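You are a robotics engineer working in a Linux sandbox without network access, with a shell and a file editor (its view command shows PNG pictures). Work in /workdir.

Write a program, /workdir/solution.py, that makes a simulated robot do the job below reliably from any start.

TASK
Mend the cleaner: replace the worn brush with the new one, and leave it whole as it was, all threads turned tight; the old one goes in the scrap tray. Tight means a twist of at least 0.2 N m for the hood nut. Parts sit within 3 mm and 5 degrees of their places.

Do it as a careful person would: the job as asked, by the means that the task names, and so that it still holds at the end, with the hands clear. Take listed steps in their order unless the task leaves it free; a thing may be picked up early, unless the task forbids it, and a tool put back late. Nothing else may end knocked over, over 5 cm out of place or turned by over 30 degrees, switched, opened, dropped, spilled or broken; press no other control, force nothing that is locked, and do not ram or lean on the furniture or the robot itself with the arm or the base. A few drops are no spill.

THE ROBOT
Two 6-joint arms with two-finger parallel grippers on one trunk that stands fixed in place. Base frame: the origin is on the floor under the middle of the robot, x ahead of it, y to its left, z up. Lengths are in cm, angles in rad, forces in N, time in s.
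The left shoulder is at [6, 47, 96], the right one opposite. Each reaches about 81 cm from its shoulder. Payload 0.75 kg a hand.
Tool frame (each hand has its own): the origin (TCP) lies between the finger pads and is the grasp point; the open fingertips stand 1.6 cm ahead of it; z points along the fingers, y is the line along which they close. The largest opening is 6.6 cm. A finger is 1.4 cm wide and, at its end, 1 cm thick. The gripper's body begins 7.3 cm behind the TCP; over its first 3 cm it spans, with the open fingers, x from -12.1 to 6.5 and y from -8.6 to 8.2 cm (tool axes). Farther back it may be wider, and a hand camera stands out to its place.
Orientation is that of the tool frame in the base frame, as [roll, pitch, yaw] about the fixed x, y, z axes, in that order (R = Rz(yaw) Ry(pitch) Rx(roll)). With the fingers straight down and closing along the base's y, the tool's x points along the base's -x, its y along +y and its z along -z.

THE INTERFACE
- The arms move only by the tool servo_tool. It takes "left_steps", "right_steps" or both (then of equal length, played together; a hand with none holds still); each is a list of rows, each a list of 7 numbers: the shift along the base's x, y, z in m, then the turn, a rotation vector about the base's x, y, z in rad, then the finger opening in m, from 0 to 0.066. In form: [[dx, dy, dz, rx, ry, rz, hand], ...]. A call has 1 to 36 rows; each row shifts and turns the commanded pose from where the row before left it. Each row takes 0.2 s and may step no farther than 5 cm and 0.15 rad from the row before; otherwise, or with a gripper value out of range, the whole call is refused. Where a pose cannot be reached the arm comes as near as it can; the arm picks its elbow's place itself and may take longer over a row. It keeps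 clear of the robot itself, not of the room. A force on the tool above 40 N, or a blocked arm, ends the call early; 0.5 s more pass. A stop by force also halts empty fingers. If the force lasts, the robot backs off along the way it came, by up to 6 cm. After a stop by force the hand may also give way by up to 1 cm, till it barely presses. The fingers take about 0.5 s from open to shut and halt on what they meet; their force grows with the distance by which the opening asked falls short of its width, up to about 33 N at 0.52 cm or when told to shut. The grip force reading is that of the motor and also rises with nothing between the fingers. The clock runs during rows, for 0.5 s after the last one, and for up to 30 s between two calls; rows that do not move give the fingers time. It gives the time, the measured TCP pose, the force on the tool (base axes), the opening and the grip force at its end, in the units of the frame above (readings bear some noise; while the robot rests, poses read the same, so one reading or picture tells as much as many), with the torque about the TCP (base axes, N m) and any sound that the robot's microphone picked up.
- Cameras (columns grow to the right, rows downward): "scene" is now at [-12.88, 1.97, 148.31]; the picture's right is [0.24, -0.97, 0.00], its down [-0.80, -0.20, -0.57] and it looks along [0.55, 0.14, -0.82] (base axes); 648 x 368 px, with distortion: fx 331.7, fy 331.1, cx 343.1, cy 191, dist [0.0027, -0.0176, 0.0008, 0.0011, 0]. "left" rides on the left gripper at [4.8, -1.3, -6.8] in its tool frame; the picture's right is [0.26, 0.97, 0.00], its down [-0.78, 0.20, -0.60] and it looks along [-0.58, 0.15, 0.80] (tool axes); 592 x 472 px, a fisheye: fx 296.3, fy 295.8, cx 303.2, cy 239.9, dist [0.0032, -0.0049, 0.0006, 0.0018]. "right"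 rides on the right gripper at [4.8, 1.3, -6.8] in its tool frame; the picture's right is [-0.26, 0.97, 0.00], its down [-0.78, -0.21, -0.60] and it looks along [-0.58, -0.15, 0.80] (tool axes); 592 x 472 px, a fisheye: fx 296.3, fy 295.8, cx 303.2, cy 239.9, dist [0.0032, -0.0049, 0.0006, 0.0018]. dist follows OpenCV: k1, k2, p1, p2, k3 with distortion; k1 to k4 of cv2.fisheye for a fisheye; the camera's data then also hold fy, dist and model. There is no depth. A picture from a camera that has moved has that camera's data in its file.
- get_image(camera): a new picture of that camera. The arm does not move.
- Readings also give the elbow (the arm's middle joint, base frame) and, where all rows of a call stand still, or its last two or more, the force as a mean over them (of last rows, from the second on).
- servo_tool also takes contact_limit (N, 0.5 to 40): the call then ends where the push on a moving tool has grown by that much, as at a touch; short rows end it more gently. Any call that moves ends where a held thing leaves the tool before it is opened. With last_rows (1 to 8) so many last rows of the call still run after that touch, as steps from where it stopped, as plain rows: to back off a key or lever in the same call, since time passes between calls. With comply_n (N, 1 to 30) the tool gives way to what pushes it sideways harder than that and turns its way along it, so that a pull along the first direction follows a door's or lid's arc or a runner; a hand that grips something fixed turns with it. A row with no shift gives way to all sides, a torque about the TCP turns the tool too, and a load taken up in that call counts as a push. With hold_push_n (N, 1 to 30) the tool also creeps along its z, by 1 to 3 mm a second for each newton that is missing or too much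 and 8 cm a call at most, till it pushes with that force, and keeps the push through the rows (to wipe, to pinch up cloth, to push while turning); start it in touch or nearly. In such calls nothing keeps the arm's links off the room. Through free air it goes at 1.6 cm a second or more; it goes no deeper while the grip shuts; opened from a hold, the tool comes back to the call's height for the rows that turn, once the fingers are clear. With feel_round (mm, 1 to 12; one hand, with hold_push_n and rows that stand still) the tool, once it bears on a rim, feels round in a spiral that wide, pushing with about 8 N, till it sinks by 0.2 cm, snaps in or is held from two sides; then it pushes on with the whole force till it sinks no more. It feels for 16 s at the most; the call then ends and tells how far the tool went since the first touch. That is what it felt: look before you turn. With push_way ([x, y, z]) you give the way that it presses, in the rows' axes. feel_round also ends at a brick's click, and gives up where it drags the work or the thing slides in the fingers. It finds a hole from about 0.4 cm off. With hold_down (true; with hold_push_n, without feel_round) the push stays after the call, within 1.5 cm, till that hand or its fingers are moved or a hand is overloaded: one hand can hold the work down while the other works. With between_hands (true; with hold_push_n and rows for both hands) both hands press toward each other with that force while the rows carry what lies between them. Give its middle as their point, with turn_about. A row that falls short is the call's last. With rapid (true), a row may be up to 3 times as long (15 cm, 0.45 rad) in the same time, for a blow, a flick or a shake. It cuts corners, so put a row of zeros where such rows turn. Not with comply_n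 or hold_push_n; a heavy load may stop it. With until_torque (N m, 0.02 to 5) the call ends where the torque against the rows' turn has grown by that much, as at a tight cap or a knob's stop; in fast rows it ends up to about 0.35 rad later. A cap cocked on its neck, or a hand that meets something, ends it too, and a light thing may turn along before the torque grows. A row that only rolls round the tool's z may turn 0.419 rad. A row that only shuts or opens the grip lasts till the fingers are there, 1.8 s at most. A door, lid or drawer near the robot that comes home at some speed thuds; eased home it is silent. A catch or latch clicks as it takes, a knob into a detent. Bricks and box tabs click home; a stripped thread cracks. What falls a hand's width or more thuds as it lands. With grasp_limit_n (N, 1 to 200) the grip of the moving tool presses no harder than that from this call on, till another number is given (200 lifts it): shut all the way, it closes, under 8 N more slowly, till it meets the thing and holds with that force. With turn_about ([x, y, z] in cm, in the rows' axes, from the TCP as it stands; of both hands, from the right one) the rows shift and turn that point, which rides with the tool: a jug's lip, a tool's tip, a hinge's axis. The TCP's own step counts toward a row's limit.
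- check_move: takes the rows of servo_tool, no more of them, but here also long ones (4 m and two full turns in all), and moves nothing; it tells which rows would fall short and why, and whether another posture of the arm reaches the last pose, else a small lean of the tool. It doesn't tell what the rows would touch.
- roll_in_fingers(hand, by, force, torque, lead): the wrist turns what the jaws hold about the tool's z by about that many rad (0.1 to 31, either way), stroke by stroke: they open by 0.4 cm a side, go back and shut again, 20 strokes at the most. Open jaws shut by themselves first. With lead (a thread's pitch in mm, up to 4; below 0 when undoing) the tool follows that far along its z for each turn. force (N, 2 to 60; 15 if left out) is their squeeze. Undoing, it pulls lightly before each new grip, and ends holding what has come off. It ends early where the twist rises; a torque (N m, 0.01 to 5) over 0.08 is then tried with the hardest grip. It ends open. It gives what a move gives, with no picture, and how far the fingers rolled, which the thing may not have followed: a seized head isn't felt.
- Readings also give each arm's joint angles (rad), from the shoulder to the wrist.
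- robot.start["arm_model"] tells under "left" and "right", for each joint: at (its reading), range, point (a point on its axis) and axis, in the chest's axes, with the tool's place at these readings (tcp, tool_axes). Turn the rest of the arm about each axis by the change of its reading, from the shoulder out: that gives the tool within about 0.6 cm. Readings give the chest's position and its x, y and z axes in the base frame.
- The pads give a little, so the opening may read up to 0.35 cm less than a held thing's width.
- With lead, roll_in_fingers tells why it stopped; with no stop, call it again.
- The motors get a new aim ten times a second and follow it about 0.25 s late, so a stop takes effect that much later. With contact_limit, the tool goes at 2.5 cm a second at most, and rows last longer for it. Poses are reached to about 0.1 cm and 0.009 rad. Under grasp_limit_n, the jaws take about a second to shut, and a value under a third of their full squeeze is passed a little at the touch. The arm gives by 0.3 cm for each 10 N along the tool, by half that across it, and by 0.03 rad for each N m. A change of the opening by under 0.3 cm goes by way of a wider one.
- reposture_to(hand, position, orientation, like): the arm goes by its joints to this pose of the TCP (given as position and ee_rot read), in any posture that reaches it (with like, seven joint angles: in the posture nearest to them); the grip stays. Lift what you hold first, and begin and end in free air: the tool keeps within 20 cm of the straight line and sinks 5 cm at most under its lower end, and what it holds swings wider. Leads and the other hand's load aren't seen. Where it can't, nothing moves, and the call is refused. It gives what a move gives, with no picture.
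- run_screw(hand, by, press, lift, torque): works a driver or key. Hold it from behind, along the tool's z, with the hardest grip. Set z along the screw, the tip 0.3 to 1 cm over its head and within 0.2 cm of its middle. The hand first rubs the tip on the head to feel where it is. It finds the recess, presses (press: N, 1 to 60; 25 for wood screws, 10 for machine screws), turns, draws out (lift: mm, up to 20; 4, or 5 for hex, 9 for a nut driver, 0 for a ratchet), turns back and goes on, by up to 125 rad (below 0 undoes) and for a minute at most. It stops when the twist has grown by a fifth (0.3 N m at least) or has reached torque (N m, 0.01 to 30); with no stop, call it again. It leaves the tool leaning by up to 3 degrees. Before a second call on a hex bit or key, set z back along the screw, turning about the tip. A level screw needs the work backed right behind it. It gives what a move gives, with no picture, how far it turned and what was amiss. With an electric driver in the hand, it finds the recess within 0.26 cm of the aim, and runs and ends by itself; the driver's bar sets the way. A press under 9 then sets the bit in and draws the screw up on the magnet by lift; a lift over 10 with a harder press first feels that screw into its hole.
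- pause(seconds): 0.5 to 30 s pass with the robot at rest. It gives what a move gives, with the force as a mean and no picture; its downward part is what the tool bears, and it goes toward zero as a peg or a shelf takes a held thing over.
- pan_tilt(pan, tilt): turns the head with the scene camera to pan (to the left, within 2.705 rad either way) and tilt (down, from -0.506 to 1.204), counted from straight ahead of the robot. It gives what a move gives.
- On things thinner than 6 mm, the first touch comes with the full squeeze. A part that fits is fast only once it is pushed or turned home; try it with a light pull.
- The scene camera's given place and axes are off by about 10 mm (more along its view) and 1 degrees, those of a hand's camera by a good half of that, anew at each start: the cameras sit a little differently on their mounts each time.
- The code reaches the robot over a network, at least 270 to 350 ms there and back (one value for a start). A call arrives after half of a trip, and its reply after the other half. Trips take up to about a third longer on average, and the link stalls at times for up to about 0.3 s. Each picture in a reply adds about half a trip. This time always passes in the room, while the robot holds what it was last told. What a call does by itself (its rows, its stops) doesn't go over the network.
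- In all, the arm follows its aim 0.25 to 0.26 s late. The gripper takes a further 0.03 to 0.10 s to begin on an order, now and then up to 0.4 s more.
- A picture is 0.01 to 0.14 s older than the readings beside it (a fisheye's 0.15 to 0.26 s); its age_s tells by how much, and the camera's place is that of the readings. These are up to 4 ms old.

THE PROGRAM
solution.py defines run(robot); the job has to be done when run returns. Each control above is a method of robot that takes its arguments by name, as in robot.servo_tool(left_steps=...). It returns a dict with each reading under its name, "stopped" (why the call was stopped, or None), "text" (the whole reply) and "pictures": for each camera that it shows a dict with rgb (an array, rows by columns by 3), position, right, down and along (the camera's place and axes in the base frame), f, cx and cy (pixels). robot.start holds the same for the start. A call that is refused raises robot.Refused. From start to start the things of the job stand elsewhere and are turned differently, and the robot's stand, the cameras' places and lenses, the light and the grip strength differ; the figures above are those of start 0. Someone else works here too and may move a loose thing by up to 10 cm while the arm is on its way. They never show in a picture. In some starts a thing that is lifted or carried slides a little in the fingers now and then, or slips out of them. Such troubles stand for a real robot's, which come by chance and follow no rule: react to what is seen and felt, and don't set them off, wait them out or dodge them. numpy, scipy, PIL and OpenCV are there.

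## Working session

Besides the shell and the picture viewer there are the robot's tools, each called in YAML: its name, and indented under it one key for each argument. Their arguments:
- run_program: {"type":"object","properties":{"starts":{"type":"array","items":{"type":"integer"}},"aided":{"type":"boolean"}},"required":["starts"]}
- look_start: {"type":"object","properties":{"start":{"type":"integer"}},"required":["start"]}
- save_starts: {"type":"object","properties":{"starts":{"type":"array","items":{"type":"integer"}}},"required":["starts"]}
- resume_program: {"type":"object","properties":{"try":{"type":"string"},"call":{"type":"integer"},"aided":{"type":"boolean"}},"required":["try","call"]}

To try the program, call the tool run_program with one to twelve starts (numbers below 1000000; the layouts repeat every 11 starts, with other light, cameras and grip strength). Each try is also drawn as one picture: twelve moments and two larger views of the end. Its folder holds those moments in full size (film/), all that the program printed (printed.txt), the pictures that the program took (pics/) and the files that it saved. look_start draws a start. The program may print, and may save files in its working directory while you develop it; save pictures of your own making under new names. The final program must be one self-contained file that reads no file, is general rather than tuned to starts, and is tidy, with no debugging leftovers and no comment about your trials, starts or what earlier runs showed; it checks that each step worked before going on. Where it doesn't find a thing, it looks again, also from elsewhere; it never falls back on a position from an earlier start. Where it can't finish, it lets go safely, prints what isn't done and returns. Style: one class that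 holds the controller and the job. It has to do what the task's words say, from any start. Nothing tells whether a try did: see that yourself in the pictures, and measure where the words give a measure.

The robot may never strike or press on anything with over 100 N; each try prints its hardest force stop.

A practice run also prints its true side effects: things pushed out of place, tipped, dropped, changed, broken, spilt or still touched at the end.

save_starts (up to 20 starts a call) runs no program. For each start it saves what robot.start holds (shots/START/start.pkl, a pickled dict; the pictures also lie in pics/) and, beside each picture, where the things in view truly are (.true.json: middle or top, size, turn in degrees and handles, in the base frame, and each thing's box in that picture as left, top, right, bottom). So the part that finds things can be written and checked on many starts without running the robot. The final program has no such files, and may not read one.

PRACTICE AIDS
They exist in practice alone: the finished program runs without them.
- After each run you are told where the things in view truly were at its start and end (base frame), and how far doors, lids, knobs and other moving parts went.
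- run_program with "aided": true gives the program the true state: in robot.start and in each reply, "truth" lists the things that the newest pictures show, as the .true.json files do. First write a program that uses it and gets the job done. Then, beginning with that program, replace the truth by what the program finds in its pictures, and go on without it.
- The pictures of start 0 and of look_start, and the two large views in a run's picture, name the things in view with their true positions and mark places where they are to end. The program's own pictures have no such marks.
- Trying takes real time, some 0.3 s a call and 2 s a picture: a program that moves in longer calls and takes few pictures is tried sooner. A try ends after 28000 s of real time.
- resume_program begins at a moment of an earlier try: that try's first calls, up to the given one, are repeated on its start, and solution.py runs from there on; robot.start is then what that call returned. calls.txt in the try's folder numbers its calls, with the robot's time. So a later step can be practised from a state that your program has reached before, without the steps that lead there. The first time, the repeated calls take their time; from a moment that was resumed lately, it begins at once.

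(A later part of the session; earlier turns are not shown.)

```bash
cd /workdir; sed -n 881,1381p dev/body.py
```

```text
        """A pose for the held part at one of some places, turned as suits the hand, and as upright as the grip allows.

        A part that has to lie is laid with its top towards the arm, from where it can be taken to be set up.
        """
        thing = self.held
        for tilt, spots in zip(tilts, tee(places, len(tilts))):
            for place in spots:
                poses = [place @ upright(yaw=yaw) @ resting(thing, tilt) for yaw in self.turns(thing)]
                hands = [self.hand_for(pose) for pose in poses if abs(pose[2, 2]) > 0.5 or pose[1, 2] > 0.3]
                hand = self.plainest(hands, thing.width + CLEARANCE, support, skew=MAX_LEAN)
                if hand is not None:
                    return hand @ thing.pose
        raise RuntimeError(f"the hand has no room to put the {thing.kind} down")

    def parking_places(self, thing, wanted=None):
        """Bare places, well off a wanted thing, where the hand can put a part down and take it up again.

        Roomy ones come first, near the cleaner and back from the bench's edge; those kept for other parts come last.
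        """
        def cost(spot):
            (x, y, _), yaw, (penalty, *_) = spot
            return penalty + np.hypot(x, y - 9) - 6 * yaw + 3 * max(0, 2 - y) + 3 * max(0, y + 6 - edge)

        def boxes(pieces, extra=0.0):
            return [(piece["corners"][:, :2].min(0) - extra, piece["corners"][:, :2].max(0) + extra) for piece in pieces]

        size, covered, edge = corners_of(thing).max(0)[:2], BENCH[~self.free, :2], BENCH[self.free, 1].max(initial=0)
        standing = self.obstacles(thing)
        planned = [placed(other.pieces[0], other.parking) for other in self.things
                   if other.parking is not None and other is not thing]
        apart = boxes([placed(wanted.pieces[0], wanted.pose)] if wanted and wanted.place else [], 4.0)
        taken = {False: np.array(apart + boxes(standing)), True: np.array(apart + boxes(standing + planned))}
        for centre, yaw, (_, margin, gap, lean, spare_plans) in sorted(
                product(BENCH[self.free], (0,) if thing.round else (0, -QUARTER), PARKING_GRADES), key=cost):
            half, (low, high) = (size[::-1] if yaw else size) + margin, taken[spare_plans].swapaxes(0, 1)
            if (np.all((low < centre[:2] + half) & (high > centre[:2] - half), 1).any()
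                    or np.all(np.abs(covered - centre[:2]) < np.maximum(half, half - margin + 2), 1).sum() > 2):
                continue
            pose = upright(*centre, yaw)
            hand = self.within_reach(pose @ self.grip_pose(thing))
            if -hand[2, 2] > np.cos(lean) and self.room(hand, thing.width + CLEARANCE, standing + planned * spare_plans) > gap:
                yield pose

    def drag_shifts(self, thing):
        """Shifts over the bare bench that take a loose thing to where, lying level, it can be gripped; short ones first.

        The hood would tip over unless it is pushed along its length.
        """
        obstacles, level = self.obstacles(thing), levelled(thing)
        turns = (0, 6) if thing is self.hood else (3, -3, 2, 4, -2, -4, 0, 6, 1, 5, -1, -5)
        for distance, turn in product(range(2, 17, 2), turns):
            way = upright(yaw=yaw_of(level) + turn * np.pi / 6)[:3, 0]
            path = [placed(thing.pieces[0], frame(step * way) @ thing.pose) for step in range(1, distance + 2)]
            if (min(gap_between(piece, other) for piece, other in product(path, obstacles)) > -0.2
                    and not self.foreign[KDTree(BENCH).query(path[-1]["corners"])[1]].any()):
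                end = frame(distance * way) @ level
                grip = self.choose_grip(thing, end)
                if grip is not None and self.room(self.within_reach(end @ grip), thing.width + CLEARANCE, obstacles) > 0.55:
                    yield distance * way

    def plan_drag(self, thing):
        """The fingers' opening, the pose from which they set to a thing, and their shifts: to press and to draw.

        They reach behind it or, where there is no room, press on its top. None if they can do neither.
        """
        def touches(point, way):
            return [upright(*point, np.arctan2(way[1], way[0]) + yaw) @ DOWN @ frame(turn=(0, lean, 0))
                    @ frame((-0.4, 0, -FINGERTIP)) for yaw, lean in product((0, np.pi), (0, -0.3, 0.3, -0.6, 0.6))]

        if thing.place not in LOOSE or thing.pose[2, 3] > 3:
            return None
        top, level, shifts = top_of(thing), levelled(thing), list(islice(self.drag_shifts(thing), 8))
        corners, sides = apply(thing.pose, corners_of(thing)) - top, np.r_[level[:3, :2].T, -level[:3, :2].T]
        for shift, gap in product(shifts, (1.5, 2.3, 3.1)):
            way = unit(shift) if thing.round else sides[np.argmax(sides @ shift)]
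            opening = 0.4 * np.ptp(corners @ np.cross(UP, way))
            behind = np.r_[top[:2], 0.2] + ((corners @ way).min() - gap) * way
            touch = self.plainest(touches(behind, way), opening, None, skew=MAX_LEAN)
            if touch is not None:
                end = self.within_reach(frame(gap * way + shift) @ touch)
                if self.room(end, opening, self.obstacles(thing)) > 0.1:
                    return opening, touch, (gap - 0.8) * way, shift + 0.7 * unit(shift)
        opening, height = 0.4 * np.ptp(corners_of(thing)[:, 0]), apply(level, corners_of(thing))[:, 2].max()
        touch = self.plainest(touches(top, level[:3, 1]), opening, thing, skew=MAX_LEAN)
        if not shifts or touch is None or height > 3.1:
            return None
        return opening, touch, UP * (height - top[2] - 1.3), shifts[0] + 0.7 * unit(shifts[0])

    def can_grip(self, thing):
        return self.choose_grip(thing, thing.pose) is not None

    def can_drag(self, thing):
        return self.plan_drag(thing) is not None

    # ---- Handling

    def hand_for(self, pose):
        return pose @ inv(self.held.pose)

    def close_on(self, thing, force):
        """Shuts the fingers on a thing and tells how it sits between them."""
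        for _ in range(2):
            self.set_fingers(0, force)
            if self.is_holding(thing):
                break
        else:
            if self.reading["left_finger_gap"] < 1:
                self.note(thing, None, thing.pose)
                thing.fallen = True
            raise RuntimeError(f"the fingers missed the {thing.kind}")
        pose = inv(self.hand) @ thing.pose
        if thing.round:
            pose = pose @ upright(yaw=np.arctan2(-pose[1, 0], pose[1, 1]))
        return moved(pose, [0, -pose[1, 3], 0, *np.cross(pose[:3, 1], [0, np.sign(pose[1, 1]), 0])])

    def let_go(self, thing, place, pose):
        """Eases the push, opens the fingers and notes where the part now is."""
        self.send([self.joints] * 2)
        self.open_for(thing)
        self.note(thing, place, pose)

    def pick(self, thing):
        """Takes up a part from the cleaner or from where it lies."""
        for _ in range(TRIES):
            self.open_for(thing)
            if thing.place != "cleaner":
                self.find(thing)
            grip = self.choose_grip(thing, thing.pose)
            if grip is not None:
                break
            self.make_room(thing)
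        else:
            raise RuntimeError(f"the hand has no room at the {thing.kind}")
        thing.width = hold_of(thing, np.arctan2(norm(grip[:2, 2]), -grip[2, 2]))[2].round(2)
        self.open_for(thing)
        depth = top_of(thing)[2] - apply(thing.pose @ grip, FINGERTIP * UP)[2]
        self.travel(frame(UP * (depth + 1.2)) @ thing.pose @ grip)
        picture = self.look()
        if thing.place in LOOSE:
            self.confirm(thing, picture)
        had_fallen, thing.fallen = thing.fallen, True
        self.settle(frame(UP * (depth + 0.6)) @ thing.pose @ grip, 0.25, 0.4)
        self.settle(thing.pose @ grip, 0.15, 0.2)
        self.note(thing, "hand", self.close_on(thing, GENTLE_GRIP))
        self.rise()
        self.look()
        if had_fallen and thing.match < (FAIR_MATCH + GOOD_MATCH) / 2:
            self.park(thing)
            thing.fallen = True
            raise RuntimeError(f"the {thing.kind} didn't look right in the fingers")

    def make_room(self, thing):
        """Moves a parked part that keeps the hand from a thing or bars its way out. Else draws it into the open."""
        for way_out in (self.can_grip, self.can_drag):
            if way_out(thing):
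                break
            for other in (*self.nuts, self.bridge, self.guard, self.new_brush, self.hood):
                if other.place == "bench" and other is not thing and self.can_grip(other):
                    other.place = None
                    helps = way_out(thing) and list(islice(self.parking_places(other, thing), 1))
                    other.place = "bench"
                    if helps:
                        self.pick(other)
                        self.park(other, thing)
                        return
        self.drag(thing)

    def drag(self, thing):
        """Draws a loose thing out of a cramped or far place, or off what it leans on, with the fingertips."""
        plan = self.plan_drag(thing)
        if plan is None:
            raise RuntimeError(f"the hand has no room at the {thing.kind}")
        opening, touch, press, shift = plan
        over = UP * (top_of(thing)[2] - apply(touch, FINGERTIP * UP)[2])
        self.set_fingers(opening)
        self.travel(frame(over + 2 * UP) @ touch)
        self.confirm(thing, self.look())
        self.settle(frame(over + 0.8 * UP) @ touch, 0.2, 0.4)
        for goal in (np.zeros(3), press, press + shift, shift + over + 2 * UP):
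            self.glide(frame(goal) @ touch, pace=0.5, free=False)
        self.note(thing, "astray", frame(shift) @ levelled(thing))
        thing.fallen = True

    def confirm(self, thing, picture):
        """Makes sure that a loose thing is still where it was last seen."""
        before = thing.pose
        if not self.spot(thing, picture) or norm(between(before, thing.pose) * [1, 1, 1, 3, 3, 0]) > 1:
            raise RuntimeError(f"the {thing.kind} has moved")

    def put_down(self, places, support=None):
        """Puts the held part down at one of some places on the bench or on a support. The fingertips may land first."""
        thing, lift = self.held, frame(0.7 * UP)
        tilts = thing.tilts if thing.round else thing.tilts[:1]
        pose = inv(lift) @ self.choose_turn((lift @ place for place in places), tilts, support)
        self.travel(frame(UP * 3.5) @ self.hand_for(pose))
        picture = self.look()
        if support:
            self.confirm(support, picture)
        hand = self.hand_for(pose)
        tips = apply(hand, [(x, 0, FINGERTIP) for x in (-0.1, 0.9)])[:, 2].min()
        self.glide(frame(-UP * min(0.4, tips + 0.3)) @ hand, pace=0.6, free=False)
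        self.let_go(thing, "bench", frame(between(pose, self.world_pose(thing))[:3] * [1, 1, 0]) @ pose)
        self.rise()

    def park(self, thing, wanted=None):
        """Stands the held part where the bench is bare now. A tipped one may have to be laid down and taken anew."""
        for _ in range(TRIES):
            picture = self.take_picture("scene")
            for other in (self.tray, self.new_brush):
                if other.place == "bench":
                    self.spot(other, picture)
            self.map_bench(picture)
            self.put_down(islice(self.parking_places(thing, wanted), 0, 200, 5))
            thing.parking, thing.fallen = None, thing.pose[2, 2] < 0.9
            self.spot(thing, self.look())
            if thing.pose[2, 2] > 0.9:
                return
            self.pick(thing)
        raise RuntimeError(f"the {thing.kind} couldn't be stood up")

    def straighten_grip(self, lean):
        """Parks the held part and takes it anew if the hand leans on it by more than an angle."""
        thing = self.held
        if -thing.pose[2, 2] < np.cos(lean):
            self.park(thing)
            self.pick(thing)

    def scrap(self, thing):
        """Puts the held part in the tray, and looks that it is there."""
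        self.straighten_grip(0.6)
        self.find(self.tray)
        self.put_down([self.tray.pose @ frame(0.4 * UP)], self.tray)
        picture = self.look()
        for loose in (self.tray, thing):
            self.spot(loose, picture)
        if np.abs(apply(inv(self.tray.pose), top_of(thing))[:2]).max() > 3.5:
            raise RuntimeError(f"the {thing.kind} isn't in the tray")

    def misfit(self, pose):
        """How far the held part's holes are from where a pose would have them: aside and in height."""
        thing = self.held
        holes = [(x, 0, STUD_TOP - thing.entry if thing.kind == "hood" else 0) for x in ((0,) if thing.round else (-STUD_X, STUD_X))]
        errors = apply(self.world_pose(thing), holes) - apply(pose, holes)
        return norm(errors[:, :2], axis=1).max(), errors[:, 2].mean()

    def align(self, pose, aside, height):
        """Brings the held part to a pose, by looking and correcting."""
        for _ in range(8):
            self.look()
            errors = self.misfit(pose)
            if errors[0] < aside and abs(errors[1]) < height:
                return
            self.glide(self.hand_for(pose))

    def lower_to(self, pose):
        """Moves the held part straight down to a pose, as far as it goes, and tells how much is left."""
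        self.glide(self.hand_for(pose), pace=0.5, free=False)
        return self.misfit(pose)[1]

    def fit_on(self, thing):
        """Slides the held part down its pins to its seat."""
        self.straighten_grip(0.6)
        home = self.choose_turn([thing.home]) if thing.round else thing.home

        def at(height):
            return frame(UP * (height - thing.seat)) @ home

        self.travel(self.at_safe_height(self.hand_for(home)))
        self.set_fingers(0, FIRM_GRIP)
        if thing.kind == "hood":
            self.align(at(STUD_TOP + 1), 0.25, 0.6)
            self.glide(self.hand_for(at(thing.entry + 1.2)), pace=1.0, free=False)
        for _ in range(2 * TRIES):
            self.align(at(thing.entry + 0.5), 0.07, 0.25)
            if self.lower_to(at(thing.entry - 0.9)) < 0.6:
                break
            self.glide(self.hand_for(at(thing.entry + 0.5)), free=False)
        else:
            raise RuntimeError(f"the {thing.kind} didn't go on its pins")
        self.lower_to(at(thing.seat - 0.5))
        self.look()
        if self.misfit(home)[1] > 0.3:
            raise RuntimeError(f"the {thing.kind} didn't go down to its seat")
        self.let_go(thing, "cleaner", thing.home)
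        self.rise()

    # ---- Nuts

    def rolled(self, pose, angle):
        """The pose, turned about the tool's z until the wrist's roll is at an angle."""
        reached = self.within_reach(pose)
        return self.kinematics(np.r_[self.joints_for(reached)[:5], angle])[0]

    def grip_nut(self, nut, angle):
        """Takes hold of a nut on its stud with the wrist's roll at an angle."""
        grip = nut.home @ self.grip_pose(nut)
        self.open_for(nut)
        self.travel(self.at_safe_height(self.rolled(grip, angle)))
        self.look()
        self.settle(self.rolled(grip, angle), 0.14, 0.25)
        return self.close_on(nut, FIRM_GRIP)

    def comes_off(self, nut, grip):
        """Pulls lightly on the gripped nut, then eases the pull. One that follows, at once or late, is in the hand."""
        start, jacobian = self.kinematics(self.joints)
        pull = PULL * GIVE * jacobian[2]
        for commands in (self.joints + np.outer([0, 0.3, 0.7, 1, 1], pull) + np.sign(pull) * self.drive[2], [self.joints] * 2):
            self.send(commands)
            if self.hand[2, 3] - start[2, 3] > 0.45 and self.is_holding(nut):
                self.note(nut, "hand", grip)
                return True
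        return False

    @staticmethod
    def advance(nut, angle):
        """Notes that a nut has gone along its thread by a turn of some angle."""
        nut.home = upright(nut.home[0, 3], 0, np.clip(nut.home[2, 3] + PITCH * angle / (2 * np.pi), nut.seat, nut.seat + THREAD))

    def unscrew(self, nut):
        for _ in range(STROKES):
            grip = self.grip_nut(nut, -ROLL_SPAN)
            if not self.roll(ROLL_SPAN):
                raise RuntimeError(self.reading["stopped"])
            self.advance(nut, 2 * ROLL_SPAN)
            if nut.home[2, 3] > nut.seat + THREAD - PITCH and self.comes_off(nut, grip):
                self.rise()
                self.look()
                return
            self.let_go(nut, "cleaner", nut.home)
        raise RuntimeError("a nut didn't come off")

    def start_thread(self, nut):
        """Sets the held nut on its stud and turns it until a light pull no longer lifts it."""
        self.straighten_grip(0.15)
        self.advance(nut, np.inf)
        for _ in range(TRIES):
            top = nut.home @ upright(yaw=yaw_of(self.rolled(nut.home @ self.grip_pose(nut), ROLL_SPAN) @ nut.pose))
            self.travel(self.at_safe_height(self.hand_for(top)))
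            self.set_fingers(0, FIRM_GRIP)
            self.align(frame(UP * 0.65) @ top, 0.07, 0.25)
            self.lower_to(frame(UP * -0.8) @ top)
            grip = nut.pose
            self.note(nut, "cleaner", nut.home)
            self.roll(-ROLL_SPAN, 0.25)
            if not self.comes_off(nut, grip):
                self.advance(nut, -2 * ROLL_SPAN)
                self.let_go(nut, "cleaner", nut.home)
                return
        raise RuntimeError("a nut didn't take its thread")

    def twist(self):
        """The torque (N m) with which the wrist turns the held nut down."""
        return -np.dot(self.reading["left_moment"], self.forward(self.joints)[0][:3, 2])

    def turn_tight(self):
        """Turns the gripped nut on in small steps for as long as it resists. Tells whether it has come tight."""
        twists = [0.0] * 6
        for step in range(12):
            if self.command[5] < -ROLL_SPAN - 0.3 or (step > 3 and max(twists[-3:]) < SEATED_TORQUE):
                return False
            self.roll(self.command[5] - 0.04)
            twists.append(self.twist())
            if np.mean(twists[-2:]) > FULL_TORQUE:
                return True
        return np.mean(twists[-6:]) > TIGHT_TORQUE

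    def tighten(self, nut):
        """Runs a nut down its thread, stroke by stroke. Tells whether it has come tight, and not short of its seat."""
        for _ in range(STROKES if nut.place == "cleaner" else 0):
            self.grip_nut(nut, ROLL_SPAN)
            tight, stride = False, 0.2 if nut.home[2, 3] < nut.seat + 1.2 * PITCH else 2 * np.pi
            while not tight and self.command[5] > -ROLL_SPAN + 0.01:
                free = self.roll(max(self.command[5] - stride, -ROLL_SPAN), 0.2, until_torque=JAM_TORQUE)
                if not self.is_holding(nut):
                    raise RuntimeError("the fingers slid off a nut")
                tight = (not free or self.twist() > SEATED_TORQUE) and self.turn_tight()
            seated = tight and nut.home[2, 3] < nut.seat + 3 * PITCH
            self.advance(nut, -np.inf if seated else -2 * ROLL_SPAN)
            self.let_go(nut, "cleaner", nut.home)
            if tight:
                self.rise()
                return seated
        return False

    def screw_on(self, nut):
        """Starts a nut and tightens it. One that jams or only spins is taken off and started again."""
        self.bring(nut, self.start_thread)
        if not self.persist(self.tighten, nut):
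            raise RuntimeError("a nut didn't come tight on its seat")

    # ---- The job

    def persist(self, step, *arguments):
        """Does a step; after a mishap, begins it again."""
        for attempt in range(TRIES):
            try:
                if attempt:
                    self.recover()
                return step(*arguments)
            except Exception as mishap:
                if attempt == TRIES - 1:
                    raise RuntimeError(mishap) from mishap
                self.mishap(mishap)

    def mishap(self, mishap):
        print(f"Trying again: {mishap}.")

    def recover(self):
        """Frees the hand after a mishap, and takes it up with what it still holds."""
        if self.held and not self.is_holding():
            self.note(self.held, None, self.world_pose(self.held))
        if not self.held:
            self.send([self.joints] * 2)
            self.set_fingers(self.opening or self.reading["left_finger_gap"] + CLEARANCE)
        with suppress(RuntimeError, self.robot.Refused):
            self.rise()
            if self.joints[4] > LEAST_BEND / 2:
                return
        self.stand_by("left")

    def bring(self, thing, action):
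        """Takes a part, unless it is in the hand, and does something with it."""
        if self.held and self.held is not thing:
            self.park(self.held, thing)
        if thing.kind == "nut" and thing.place == "cleaner":
            self.unscrew(thing)
        elif thing is not self.held:
            self.pick(thing)
        action(thing)

    def prepare(self):
        """Finds the cleaner, the tray and the new brush, and plans where the parts can wait."""
        for side in ("right", "left"):
            self.stand_by(side)
        self.calibrate_camera()
        self.find_cleaner()
        picture = self.scene_view()
        for thing in (self.tray, self.new_brush):
            if not self.spot(thing, picture):
                self.find(thing)
        self.foreign = self.map_bench(picture)
        for thing in (self.hood, self.guard, self.bridge, *self.nuts):
            thing.parking = next(self.parking_places(thing), None)

    def tell_worn_brush(self):
        """Finds the one of the two uncovered brushes that has lost its golden colour."""
        for x, y, yaw in ((0, 6, -1.6), (0, -1, 1.6), (3, 4, -0.8)):
            self.travel(upright(x, y, CLEANER_TOP + 5, yaw) @ DOWN)
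            picture = self.look()
            gold = self.colours(picture, self.base, *self.brushes)["gold"]
            ring = rim(1.1, 2.97, 0, 1, 36)[:, :3]
            shares = [np.nanmean([0, *self.seen_at(picture, gold, apply(brush.home, ring))]) for brush in self.brushes]
            if max(shares) > 0.4 and min(shares) < 0.5 * max(shares):
                self.worn_brush = self.brushes[np.argmin(shares)]
                vars(self.worn_brush).update(PARTS["worn brush"], kind="worn brush")
                self.new_brush.home = self.worn_brush.home
                return
        raise RuntimeError("the worn brush couldn't be told from the good one")

    def inspect(self):
        """Looks over the finished cleaner, from the head and, in doubt, from the hand."""
        if self.scene_view()["match"] < GOOD_MATCH:
            self.travel(upright(-3, -1, CLEANER_TOP + 6, 1.2) @ DOWN)
            if self.look()["match"] < GOOD_MATCH:
                raise RuntimeError("the cleaner doesn't look whole")

    def withdraw(self):
        """Puts down what the hand still holds, and takes the arm away."""
        if self.held:
            self.park(self.held)
        self.stand_by("left")

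    def steps(self):
        covers = (self.guard, self.hood, self.bridge)
        return [("find the cleaner, the new brush and the tray", self.prepare),
                *((f"take off the {part.kind}", self.bring, part, self.park) for part in (*self.nuts, *covers)),
                ("tell the worn brush from the good one", self.tell_worn_brush),
                ("put the worn brush in the tray", lambda: self.bring(self.worn_brush, self.scrap)),
                *((f"fit the {part.kind}", self.bring, part, self.fit_on) for part in (self.new_brush, *covers[::-1])),
                *(("screw a nut on tight", self.screw_on, nut) for nut in self.nuts),
                ("check the cleaner", self.inspect)]

    def mend(self):
        """Does the job. Where a step fails for good, leaves things safe and tells what isn't done."""
        steps = self.steps()
        try:
            while steps:
                self.persist(*steps[0][1:])
                steps.pop(0)
            print("The cleaner is mended.")
        except RuntimeError as mishap:
            print(f"Stopped: {mishap}. Not done: {'; '.join(step[0] for step in steps)}.")
        try:
            self.persist(self.recover)
            self.persist(self.withdraw)
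        except RuntimeError as mishap:
            print(f"The hand isn't clear: {mishap}.")


def run(robot):
    Mender(robot).mend()
```

```bash
cd /workdir; cat dev/dbg.py; cat dev/t_spot.py; cat dev/off.py; ls runs | tail -14
```

```text
import os
os.environ.setdefault('OMP_NUM_THREADS','1')
import sys, json, pickle, time, traceback, functools, warnings
from mender import *
import mender
np.set_printoptions(precision=2, suppress=True, linewidth=220)
CFG=json.load(open('/workdir/dev/cfg.json')) if os.path.exists('/workdir/dev/cfg.json') else {}
class Proxy:
    def __init__(s,r): s._r=r; s.calls=0; s.start=r.start; s.Refused=r.Refused; s.truth={}; s.on=None
    def __getattr__(s,n):
        f=getattr(s._r,n)
        def g(*a,**k):
            s.calls+=1; out=f(*a,**k)
            if s.on: s.on(n,k,out)
            return out
        return g
def xyz(p,inv_ok=False): return np.r_[p[:3,3],np.degrees(np.arctan2(p[1,0],p[0,0]) if abs(p[2,2])>.5 else np.arctan2(p[1,2],p[0,2])),np.degrees(np.arccos(min(1,abs(p[2,2]))) if p[2,2]>-.9 or not inv_ok else np.arccos(p[2,2].clip(-1,1)))]
def overlay(m,pic,name):
    im=cv2.resize((255*(pic['rgb'][...,::-1]/255.)**0.8).astype(np.uint8),None,fx=1.5,fy=1.5,interpolation=cv2.INTER_CUBIC)
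    sc=m.screens(pic)
    for t in m.things:
        if not t.place: continue
        P=m.world_pose(t,pic); pts=m.visible_edges(pic,t,P,sc)[0]
        if not len(pts): continue
        for u in project(pic,apply(inv(pic['pose'])@P,pts)):
            q=(u+.5)*1.5-.5; cv2.circle(im,(int(q[0]*16),int(q[1]*16)),14,{'hand':(255,0,255),'bench':(0,255,255),'astray':(0,128,255)}.get(t.place,(0,255,0)),-1,cv2.LINE_AA,4)
    cv2.imwrite(name,im,[cv2.IMWRITE_JPEG_QUALITY,80])
class Dbg(Mender):
    depth=0; lastpic=None; step=0
    def __init__(s,robot):
        s.logf=open('log.txt','w'); os.makedirs('ov',exist_ok=True); p=Proxy(robot); p.on=s.on_call; s.seen={}
        if CFG.get('resume') and '/ov/' in CFG['resume']:
            import off; m,pic=off.load(CFG['resume']); s.__dict__.update(m.__dict__); p.calls=pic['n']; s.robot=p; s.reading=robot.start
        elif CFG.get('resume'):
            d=pickle.load(open(CFG['resume'],'rb')); p.calls=d.pop('calls'); p.start=d.pop('start'); s.__dict__.update(d); s.robot=p
            for t in s.things: vars(t).update(PARTS[t.kind])
        else: super().__init__(p)
    def say(s,*a): print(f"[{s.robot.calls:4d} {s.reading['t']:6.1f}]"+'  '*s.depth,*a,file=s.logf,flush=True)
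    def on_call(s,n,k,out):
        snd=[l for l in out.get('text','').split('\n') if any(w in l.lower() for w in('sound','thud','click','crack','heard'))]
        if out.get('stopped') or snd: s.say('!!',n,out.get('stopped'),snd)
        if CFG.get('truth'):
            seen={}
            for t in out.get('truth') or []:
                if 'centre' not in t or t['name'] in('leaflet','hold-down bar'): continue
                c=np.array(t['centre'],float); nm=t['name']
                if nm=='brush hood' and not hasattr(s,'W'): s.W=inv(upright(*np.round(c[:2],1),74,np.pi/4))
                if hasattr(s,'W'): seen.setdefault(nm,[]).append((*np.round(apply(s.W,c),2).tolist(),round((t['yaw']+135+180)%360-180,1),t.get('tilt')))
            for nm,v in seen.items():
                if s.seen.get(nm)!=v and 'solar' not in nm and not(s.held and s.held.kind.split()[-1] in nm and not CFG.get('truth')>1): s.say('   TRUE',nm,v)
                s.seen[nm]=v
    def state(s): return {k:v for k,v in s.__dict__.items() if k not in('robot','logf','lastpic','depth')}
    def ckpt(s):
        d=s.state(); d['calls']=s.robot.calls; d['start']={k:v for k,v in s.robot.start.items() if k!='pictures'}; pickle.dump(d,open(f'ck{s.step:02d}_{s.robot.calls}.pkl','wb')); s.say('== step',s.step)
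    def take_picture(s,camera='left'):
        pic=super().take_picture(camera); pic['n']=s.robot.calls
        if CFG.get('pkl',1):
            d=s.state(); d['pic']={k:v for k,v in pic.items() if k not in('tone','rgb')}; d['png']=cv2.imencode('.png',pic['rgb'])[1]
            d['things']=[{k:v for k,v in vars(t).items() if k!='pieces'} for t in s.things]; d['held']=[t is s.held for t in s.things]
            for k in('base','hood','guard','bridge','nuts','brushes','new_brush','tray','worn_brush'): d.pop(k)
            pickle.dump(d,open(f"ov/{pic['n']:04d}.pkl",'wb'))
        return pic
    def look(s,*a,**k):
        h=s.hand; pic=super().look(*a,**k); d=between(h,s.hand)
        s.say('look m=%.2f'%pic['match'],'hand',xyz(s.hand),'corr',d[:3],'%.1fdeg'%np.degrees(norm(d[3:])),*(['held m=%.2f'%s.held.match,s.held.pose[:3,3],np.degrees(between(DOWN,s.held.pose)[3:]) if not s.held.round else np.degrees(s.held.pose[:2,2]),'at',xyz(s.world_pose(s.held))] if s.held else []))
        overlay(s,pic,f"ov/{pic['n']:04d}.jpg"); return pic
    def spot(s,thing,pic,*a,**k):
        r=super().spot(thing,pic,*a,**k); s.say('spot',thing.kind,r,thing.place,'m=%.2f'%getattr(thing,'match',0),xyz(thing.pose,True)); overlay(s,pic,f"ov/{pic['n']:04d}.jpg"); return r
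    def try_at(s,thing,place,pose,pic):
        r=super().try_at(thing,place,pose,pic)
        if r>.6 and thing.fallen or r<.75 and not thing.fallen: s.say('try',thing.kind,place,'m=%.2f'%r,xyz(thing.pose))
        return r
    def fit_cleaner(s,pic,*a,**k):
        r=super().fit_cleaner(pic,*a,**k)
        if k or pic['model']!='fisheye': s.say('fitc m=%.2f'%pic['match'],pic['pose'][:3,3]); overlay(s,pic,f"ov/{pic['n']:04d}.jpg")
        return r
    def search(s,*a,**k):
        t=time.process_time(); r=super().search(*a,**k); s.say('search',len(r),xyz(r[0]) if r else None,'%.1fs'%(time.process_time()-t)); return r
    def follow(s,path,free=True):
        try: super().follow(path,free)
        finally:
            G=s.kinematics(path[-1])[0]; s.say('move' if free else 'push',len(path),xyz(G),'err',between(G,s.hand)[:3],'dq',1e3*(s.joints-path[-1]),'F',np.array(s.reading['left_force']),'gap',s.reading['left_finger_gap'])
    def roll(s,angle,*a,**k):
        r=super().roll(angle,*a,**k); s.say('roll',angle,k,'->%.3f'%s.joints[5],xyz(s.hand),'twist %.2f'%s.twist(),'gap',s.reading['left_finger_gap']); return r
    def set_fingers(s,o,*k):
        super().set_fingers(o,*k); s.say('fingers',o,k,s.reading['left_finger_gap'],s.reading['left_finger_force'],xyz(s.hand))
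    def comes_off(s,nut,grip):
        z=s.hand[2,3]; r=super().comes_off(nut,grip); s.say('pull',r,'rise %.2f'%(s.hand[2,3]-z),'F',s.reading['left_force']); return r
    drop_at=None; carried=0
    def note(s,thing,place,pose):
        if place=='hand' and s.held is None and CFG.get('drop'):
            if not hasattr(s,'rng'): s.rng=np.random.default_rng(int(abs(s.robot.start['left_position'][0]*1e4+s.mount[0,3]*1e6))+CFG.get('seed',0))
            p=CFG['drop'].get(thing.kind,CFG['drop'].get('all',0))
            s.drop_at=s.rng.uniform(*CFG.get('span',(1,40))) if s.rng.random()<p and getattr(thing,'dropped_in',None)!=s.step else None; s.carried=0
        super().note(thing,place,pose)
    def send(s,commands,**k):
        if s.held and s.drop_at is not None:
            p=s.forward(s.command)[0][:3,3]
            for i,c in enumerate(commands):
                q=s.forward(c)[0][:3,3]; s.carried+=norm(q-p)*(i>0); p=q
                if s.carried>s.drop_at and 0<i<len(commands)-3:
                    s.drop_at=None; rows=[]; s.held.dropped_in=s.step
                    for j,s.command in enumerate(commands[max(0,0):i+3]):
                        aim=s.aim_for(s.command); st,s.aim=between(s.aim,aim),aim
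                        rows.append([*(st[:3]/100).tolist(),*st[3:].tolist(),min(6.6,s.held.width+.5)/100 if j>=i else 0.])
                    for f in range(0,len(rows),36): s.reading=s.robot.servo_tool(left_steps=rows[f:f+36])
                    s.say('DROP',s.held.kind,'after %.1f'%s.carried,'at',xyz(s.kinematics(commands[i])[0]@s.held.pose)); s.set_fingers(0); return False
        return super().send(commands,**k)
    def mishap(s,e): s.say('MISHAP',e); print('mishap',e)
    def steps(s):
        def wrap(i,f):
            def g(*a):
                if s.began!=i: s.began=s.step=i; s.ckpt()
                return f(*a)
            return g
        s.began=-1
        return [(d,wrap(i,f),*a) for i,(d,f,*a) in enumerate(super().steps())][s.step:CFG.get('until',99)]
    def withdraw(s):
        s.say('== withdraw'); super().withdraw()
def traced(name):
    def g(s,*a,**k):
        s.say('>',name,*[x.kind for x in a if hasattr(x,'kind')]); s.depth+=1
        try: r=getattr(super(Dbg,s),name)(*a,**k)
        finally: s.depth-=1
        if name=='calibrate_camera': s.say('mount',s.mount[:3,3],cv2.Rodrigues(s.mount[:3,:3])[0].ravel().round(4).tolist())
        if name.startswith('sight'): s.say('stand',r,xyz(inv(s.stand)))
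        if name=='tell_worn_brush': s.say('worn',xyz(s.worn_brush.home))
        return r
    setattr(Dbg,name,g)
for n in 'make_room drag park calibrate_camera sight_cleaner_from_head sight_cleaner_from_hand scene_view find plan_parking pick put_down scrap align fit_on unscrew start_thread tell_worn_brush tighten turn_tight'.split():
    if hasattr(Mender,n): traced(n)
def run(robot):
    t=time.time(); m=Dbg(robot)
    try:
        if CFG.get('exp'):
            import importlib; importlib.import_module(CFG['exp']).go(m)
        else: m.mend()
    except Exception as e:
        m.say(traceback.format_exc()); print('FAILED at step',m.step,repr(e))
    print('calls',m.robot.calls,'t',m.reading['t'],'real %.0f'%(time.time()-t),'cpu %.0f'%time.process_time())
import os; os.environ['OMP_NUM_THREADS']='1'
import sys,time
from off import *
np.set_printoptions(precision=2,suppress=True,linewidth=200)
V=int(os.environ.get('V',1))
class M(Mender):
    def try_at(s,thing,place,pose,pic):
        a=xyz(pose); r=super().try_at(thing,place,pose,pic); (r>.55 or V>1) and not Q and print('   try',place,a,'->',xyz(thing.pose,1),'m=%.2f'%r); return r
    def search(s,*a,**k):
        t=time.process_time(); r=super().search(*a,**k); V>1 and print('   search',len(r),'%.1fs'%(time.process_time()-t)); return r
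def go(run,call,idx,out,fallen=True):
    m,pic=load(f'/workdir/runs/{run}/ov/{call:04d}.pkl',M)
    t=m.things[idx]
    if fallen: t.place=None; t.fallen=True; m.held=None
    t0=time.process_time()
    if pic['model']=='fisheye': m.look(picture=pic)
    else: m.fit_cleaner(pic, spread(1.2, 1.2, 1.2, 0.015, 0.015, 0.015), 3)
    global Q; Q=True
    for o in m.things:
        if o.place in LOOSE and o is not t: m.spot(o,pic,False)
    Q=False
    r=m.spot(t,pic)
    cv2.imwrite(out.replace('.jpg','c.png'),np.nan_to_num(m.colours(pic,t)[t.colour]*255,nan=100))
    print(run,call,t.kind,r,t.place,xyz(t.pose,1),'m=%.2f'%t.match,'cleaner m=%.2f'%pic['match'],'%.1fs'%(time.process_time()-t0))
    if r:
        t0=time.process_time(); g=m.choose_grip(t,t.pose)
        print('  grip',None if g is None else (xyz(t.pose@g@DOWN), 'room %.2f'%m.room(t.pose@g,t.width+1.6,m.obstacles(t))),'%.1fs'%(time.process_time()-t0))
    overlay(m,pic,out); return m,pic,t
if __name__=='__main__':
    for i,a in enumerate(sys.argv[1:]):
        r,c,k=a.split(':'); go(r,int(c),int(k),f'/tmp/o{i}.jpg')
import sys,pickle,glob; sys.path.insert(0,'/workdir/dev')
from mender import *
from dbg import overlay,xyz
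def load(f,cls=Mender):
    d=pickle.load(open(f,'rb')); m=cls.__new__(cls); pic=d.pop('pic'); pic['rgb']=cv2.imdecode(d.pop('png'),1); pic['tone']=np.sqrt(pic['rgb'].astype(np.float32)/255+.01)
    th=[SimpleNamespace(**{**t,**PARTS[t['kind']]}) for t in d['things']]; held=[t for t,h in zip(th,d['held']) if h]
    m.__dict__.update(d); m.things=th; m.held=held[0] if held else None
    m.base,m.hood,m.guard,m.bridge=th[:4]; m.nuts=th[4:6]; m.brushes=th[6:8]; m.new_brush,m.tray=th[8:10]
    for t in th:
        if not hasattr(t,'prior'): t.prior=t.pose
        if not hasattr(t,'fallen'): t.fallen=False
    m.worn_brush=next((t for t in th if t.kind=='worn brush'),None)
    pic.setdefault('cast',np.zeros(3,np.float32))
    if not hasattr(m,'casts'): m.casts={'left':pic['cast'],'scene':pic['cast']}
    if not hasattr(m,'foreign'): m.foreign=np.zeros(len(BENCH),bool)
    return m,pic
040_start161
040_start162
041_start163
041_start164
041_start165
041_start166
041_start167
041_start168
041_start169
041_start170
041_start171
041_start172
041_start173
041_start174
```

```bash
cd /workdir/dev; ls ../runs/041_start168/ov/*.jpg | sed -n '40,80p' | xargs -n1 basename | tr '\n' ' '; V=2 python3 t_spot.py 041_start168:246:6 041_start168:248:6 2>&1 | tail -70
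```

```text
0213.jpg 0217.jpg 0223.jpg 0224.jpg 0227.jpg 0232.jpg 0234.jpg 0238.jpg 0246.jpg 0248.jpg 0250.jpg 0252.jpg 0254.jpg 0256.jpg 0258.jpg 0260.jpg 0262.jpg 0264.jpg 0266.jpg 0268.jpg 0270.jpg 0273.jpg 0275.jpg 0277.jpg 0279.jpg 0281.jpg 0283.jpg 0285.jpg 0287.jpg 0289.jpg 0291.jpg 0294.jpg 0296.jpg 0298.jpg 0300.jpg 0302.jpg 0304.jpg 0306.jpg 0308.jpg 0310.jpg 0312.jpg    try bench [-2.    7.6   0.   -0.24  0.  ] -> [-1.96  7.79  0.02 -0.24  0.02] m=0.47
   try bench [ 2.8   8.    0.   -0.24  0.  ] -> [ 2.69  7.95  0.02 -0.25  0.06] m=0.60
   try astray [-1.73  0.    4.4   0.    0.  ] -> [-2.07 -0.2   4.39 -0.13  4.49] m=0.10
   search 1 0.0s
   try astray [-2.15  7.6   0.   -0.24  0.  ] -> [-2.23  7.62  0.6  -0.21  1.47] m=0.57
   search 1 0.1s
   try astray [-4.81  5.69  1.35 28.4  90.  ] -> [-4.85  5.66  1.42 30.03 85.79] m=0.39
   search 3 0.1s
   try astray [ -1.52   6.58   1.35 136.78  90.  ] -> [ -1.28   6.81   1.26 141.17  89.59] m=0.59
   try astray [  -1.21    8.61    1.35 -137.27   90.  ] -> [  -1.24    8.67    1.51 -135.42   87.44] m=0.37
   try astray [-3.4   5.82  1.35 93.81 90.  ] -> [-3.34  5.89  1.25 95.77 84.43] m=0.35
   search 1 0.0s
   try astray [ 2.8   8.15  0.   -0.24  0.  ] -> [ 2.47  7.87  0.25 -0.3   2.82] m=0.68
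   search 2 0.2s
   try astray [ 1.79  7.29  1.35 28.4  90.  ] -> [ 1.64  7.36  1.34 32.57 89.08] m=0.61
   try astray [  2.5   10.28   1.35 -86.19  90.  ] -> [  2.46  10.13   1.42 -84.27  89.28] m=0.31
   search 3 0.2s
   try astray [   4.71    9.01    1.35 -151.6    90.  ] -> [   4.51    9.19    1.58 -145.56   87.16] m=0.47
   try astray [ 2.6   6.82  1.35 93.81 90.  ] -> [ 2.44  6.66  1.62 93.4  88.87] m=0.39
   try astray [  2.76  10.53   1.35 -94.3   90.  ] -> [  2.74  10.58   1.46 -94.71  86.74] m=0.34
   search 4 0.1s
   try astray [ 0.  -1.2  4.4  0.   0. ] -> [ 0.1  -1.14  4.25 -0.03  1.12] m=0.56
   try astray [ 2.1 -3.3  4.4  0.   0. ] -> [ 1.91 -2.98  4.58  0.04  3.1 ] m=0.28
   try astray [ 6.6  -0.45  4.4   0.    0.  ] -> [ 6.6  -0.67  4.37  0.03  1.64] m=0.34
   search 4 0.7s
   try astray [ 1.3  -4.25  5.76 57.3  90.  ] -> [ 1.45 -4.26  5.93 59.83 88.88] m=0.45
   try astray [ -0.7    0.11   5.76 -28.65  90.  ] -> [ -0.58   0.05   5.72 -28.16  87.98] m=0.33
   try astray [-0.8  -2.15  5.76 57.3  90.  ] -> [-0.96 -1.99  5.76 51.16 88.98] m=0.31
   search 4 0.7s
   try astray [  1.74  -1.27   5.76 165.68  90.  ] -> [  1.8   -1.57   5.83 161.24  86.28] m=0.35
   try astray [   1.99    1.01    5.76 -137.03   90.  ] -> [   2.34    0.87    5.69 -138.93   87.39] m=0.46
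   try astray [  3.88  -0.9    5.76 180.    90.  ] -> [  3.85  -1.22   5.78 174.2   89.81] m=0.37
041_start168 246 worn brush True astray [ 2.47  7.87  0.25 -0.3   2.82] m=0.68 cleaner m=0.92 4.4s
  grip (array([ 3.46,  8.4 ,  5.14, 29.92, 31.45]), 'room 0.20') 2.1s
   search 0 0.0s
   search 0 0.0s
   search 2 0.2s
   try bench [ 2.8  8.   0.  -0.3  0. ] -> [ 2.8   7.99 -0.   -0.32  0.09] m=0.44
   try bench [-2.   7.2  0.  -0.3  0. ] -> [-2.22  7.28 -0.01 -0.29  0.01] m=0.34
   try astray [-1.73  0.    4.4   0.    0.  ] -> [-1.6   0.21  4.4   0.08  1.6 ] m=0.19
   search 1 0.0s
   try astray [ 2.8  8.   0.  -0.3  0. ] -> [ 2.99  8.11  0.04 -0.32  3.18] m=0.53
   search 1 0.2s
   try astray [ 1.81  7.94  1.35 14.03 90.  ] -> [ 1.72  7.99  1.64 17.18 81.33] m=0.45
   search 3 0.2s
   try astray [   4.84    8.66    1.35 -165.97   90.  ] -> [   4.91    8.98    1.34 -162.97   88.43] m=0.32
   try astray [  3.26   6.89   1.35 108.08  90.  ] -> [  3.17   6.97   1.34 110.47  88.16] m=0.51
   try astray [   3.28   10.01    1.35 -108.68   90.  ] -> [   3.12   10.09    1.34 -103.72   87.37] m=0.28
   search 1 0.0s
   try astray [-2.   7.2  0.  -0.3  0. ] -> [-2.66  7.4   0.08 -0.24  9.59] m=0.38
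   search 3 0.1s
   try astray [-3.69  5.89  1.35 42.67 90.  ] -> [-3.75  5.84  1.45 44.38 85.2 ] m=0.16
   try astray [ -1.8   10.78   1.35 -86.24  90.  ] -> [ -2.24  10.85   1.35 -78.7   88.28] m=0.38
   try astray [ -5.54   7.57   1.35 -14.62  90.  ] -> [ -5.63   7.38   1.42 -10.29  87.41] m=0.24
   search 2 0.1s
   try astray [ -1.5    6.25   1.35 122.41  90.  ] -> [ -1.54   6.26   1.35 124.14  88.51] m=0.38
   try astray [  -1.19    9.05    1.35 -123.     90.  ] -> [  -1.49    9.12    1.45 -116.91   85.11] m=0.37
   search 4 0.1s
   try astray [ 0.3 -0.9  4.4  0.   0. ] -> [-0.15 -0.96  4.64 -0.17  6.78] m=0.20
   try astray [ 5.2 -0.7  4.4  0.   0. ] -> [ 5.06 -0.81  4.74 -0.2   3.91] m=0.23
   try astray [3.6 0.6 4.4 0.  0. ] -> [ 3.65  0.55  4.38 -0.02  1.3 ] m=0.23
   search 4 0.7s
   try astray [ 2.51 -2.21  5.76 42.97 90.  ] -> [ 2.91 -2.36  5.63 48.14 89.9 ] m=0.35
   try astray [-0.77 -2.61  5.76 71.62 90.  ] -> [-0.37 -2.67  5.32 80.96 88.87] m=0.27
   try astray [  4.25   0.11   5.76 -28.65  90.  ] -> [  4.16  -0.07   5.79 -31.62  85.3 ] m=0.35
   search 4 0.7s
   try astray [  2.08  -0.6    5.76 180.    90.  ] -> [   1.76   -0.53    5.67 -176.47   88.56] m=0.32
   try astray [   6.2     0.35    5.76 -122.7    90.  ] -> [   6.01    0.39    5.83 -124.49   88.31] m=0.38
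   try astray [  5.89  -2.21   5.76 137.03  90.  ] -> [  6.13  -2.     5.63 143.14  89.36] m=0.33
041_start168 248 worn brush False None [ 2.47  7.87  0.25 -0.3   2.82] m=0.00 cleaner m=0.89 4.3s
```

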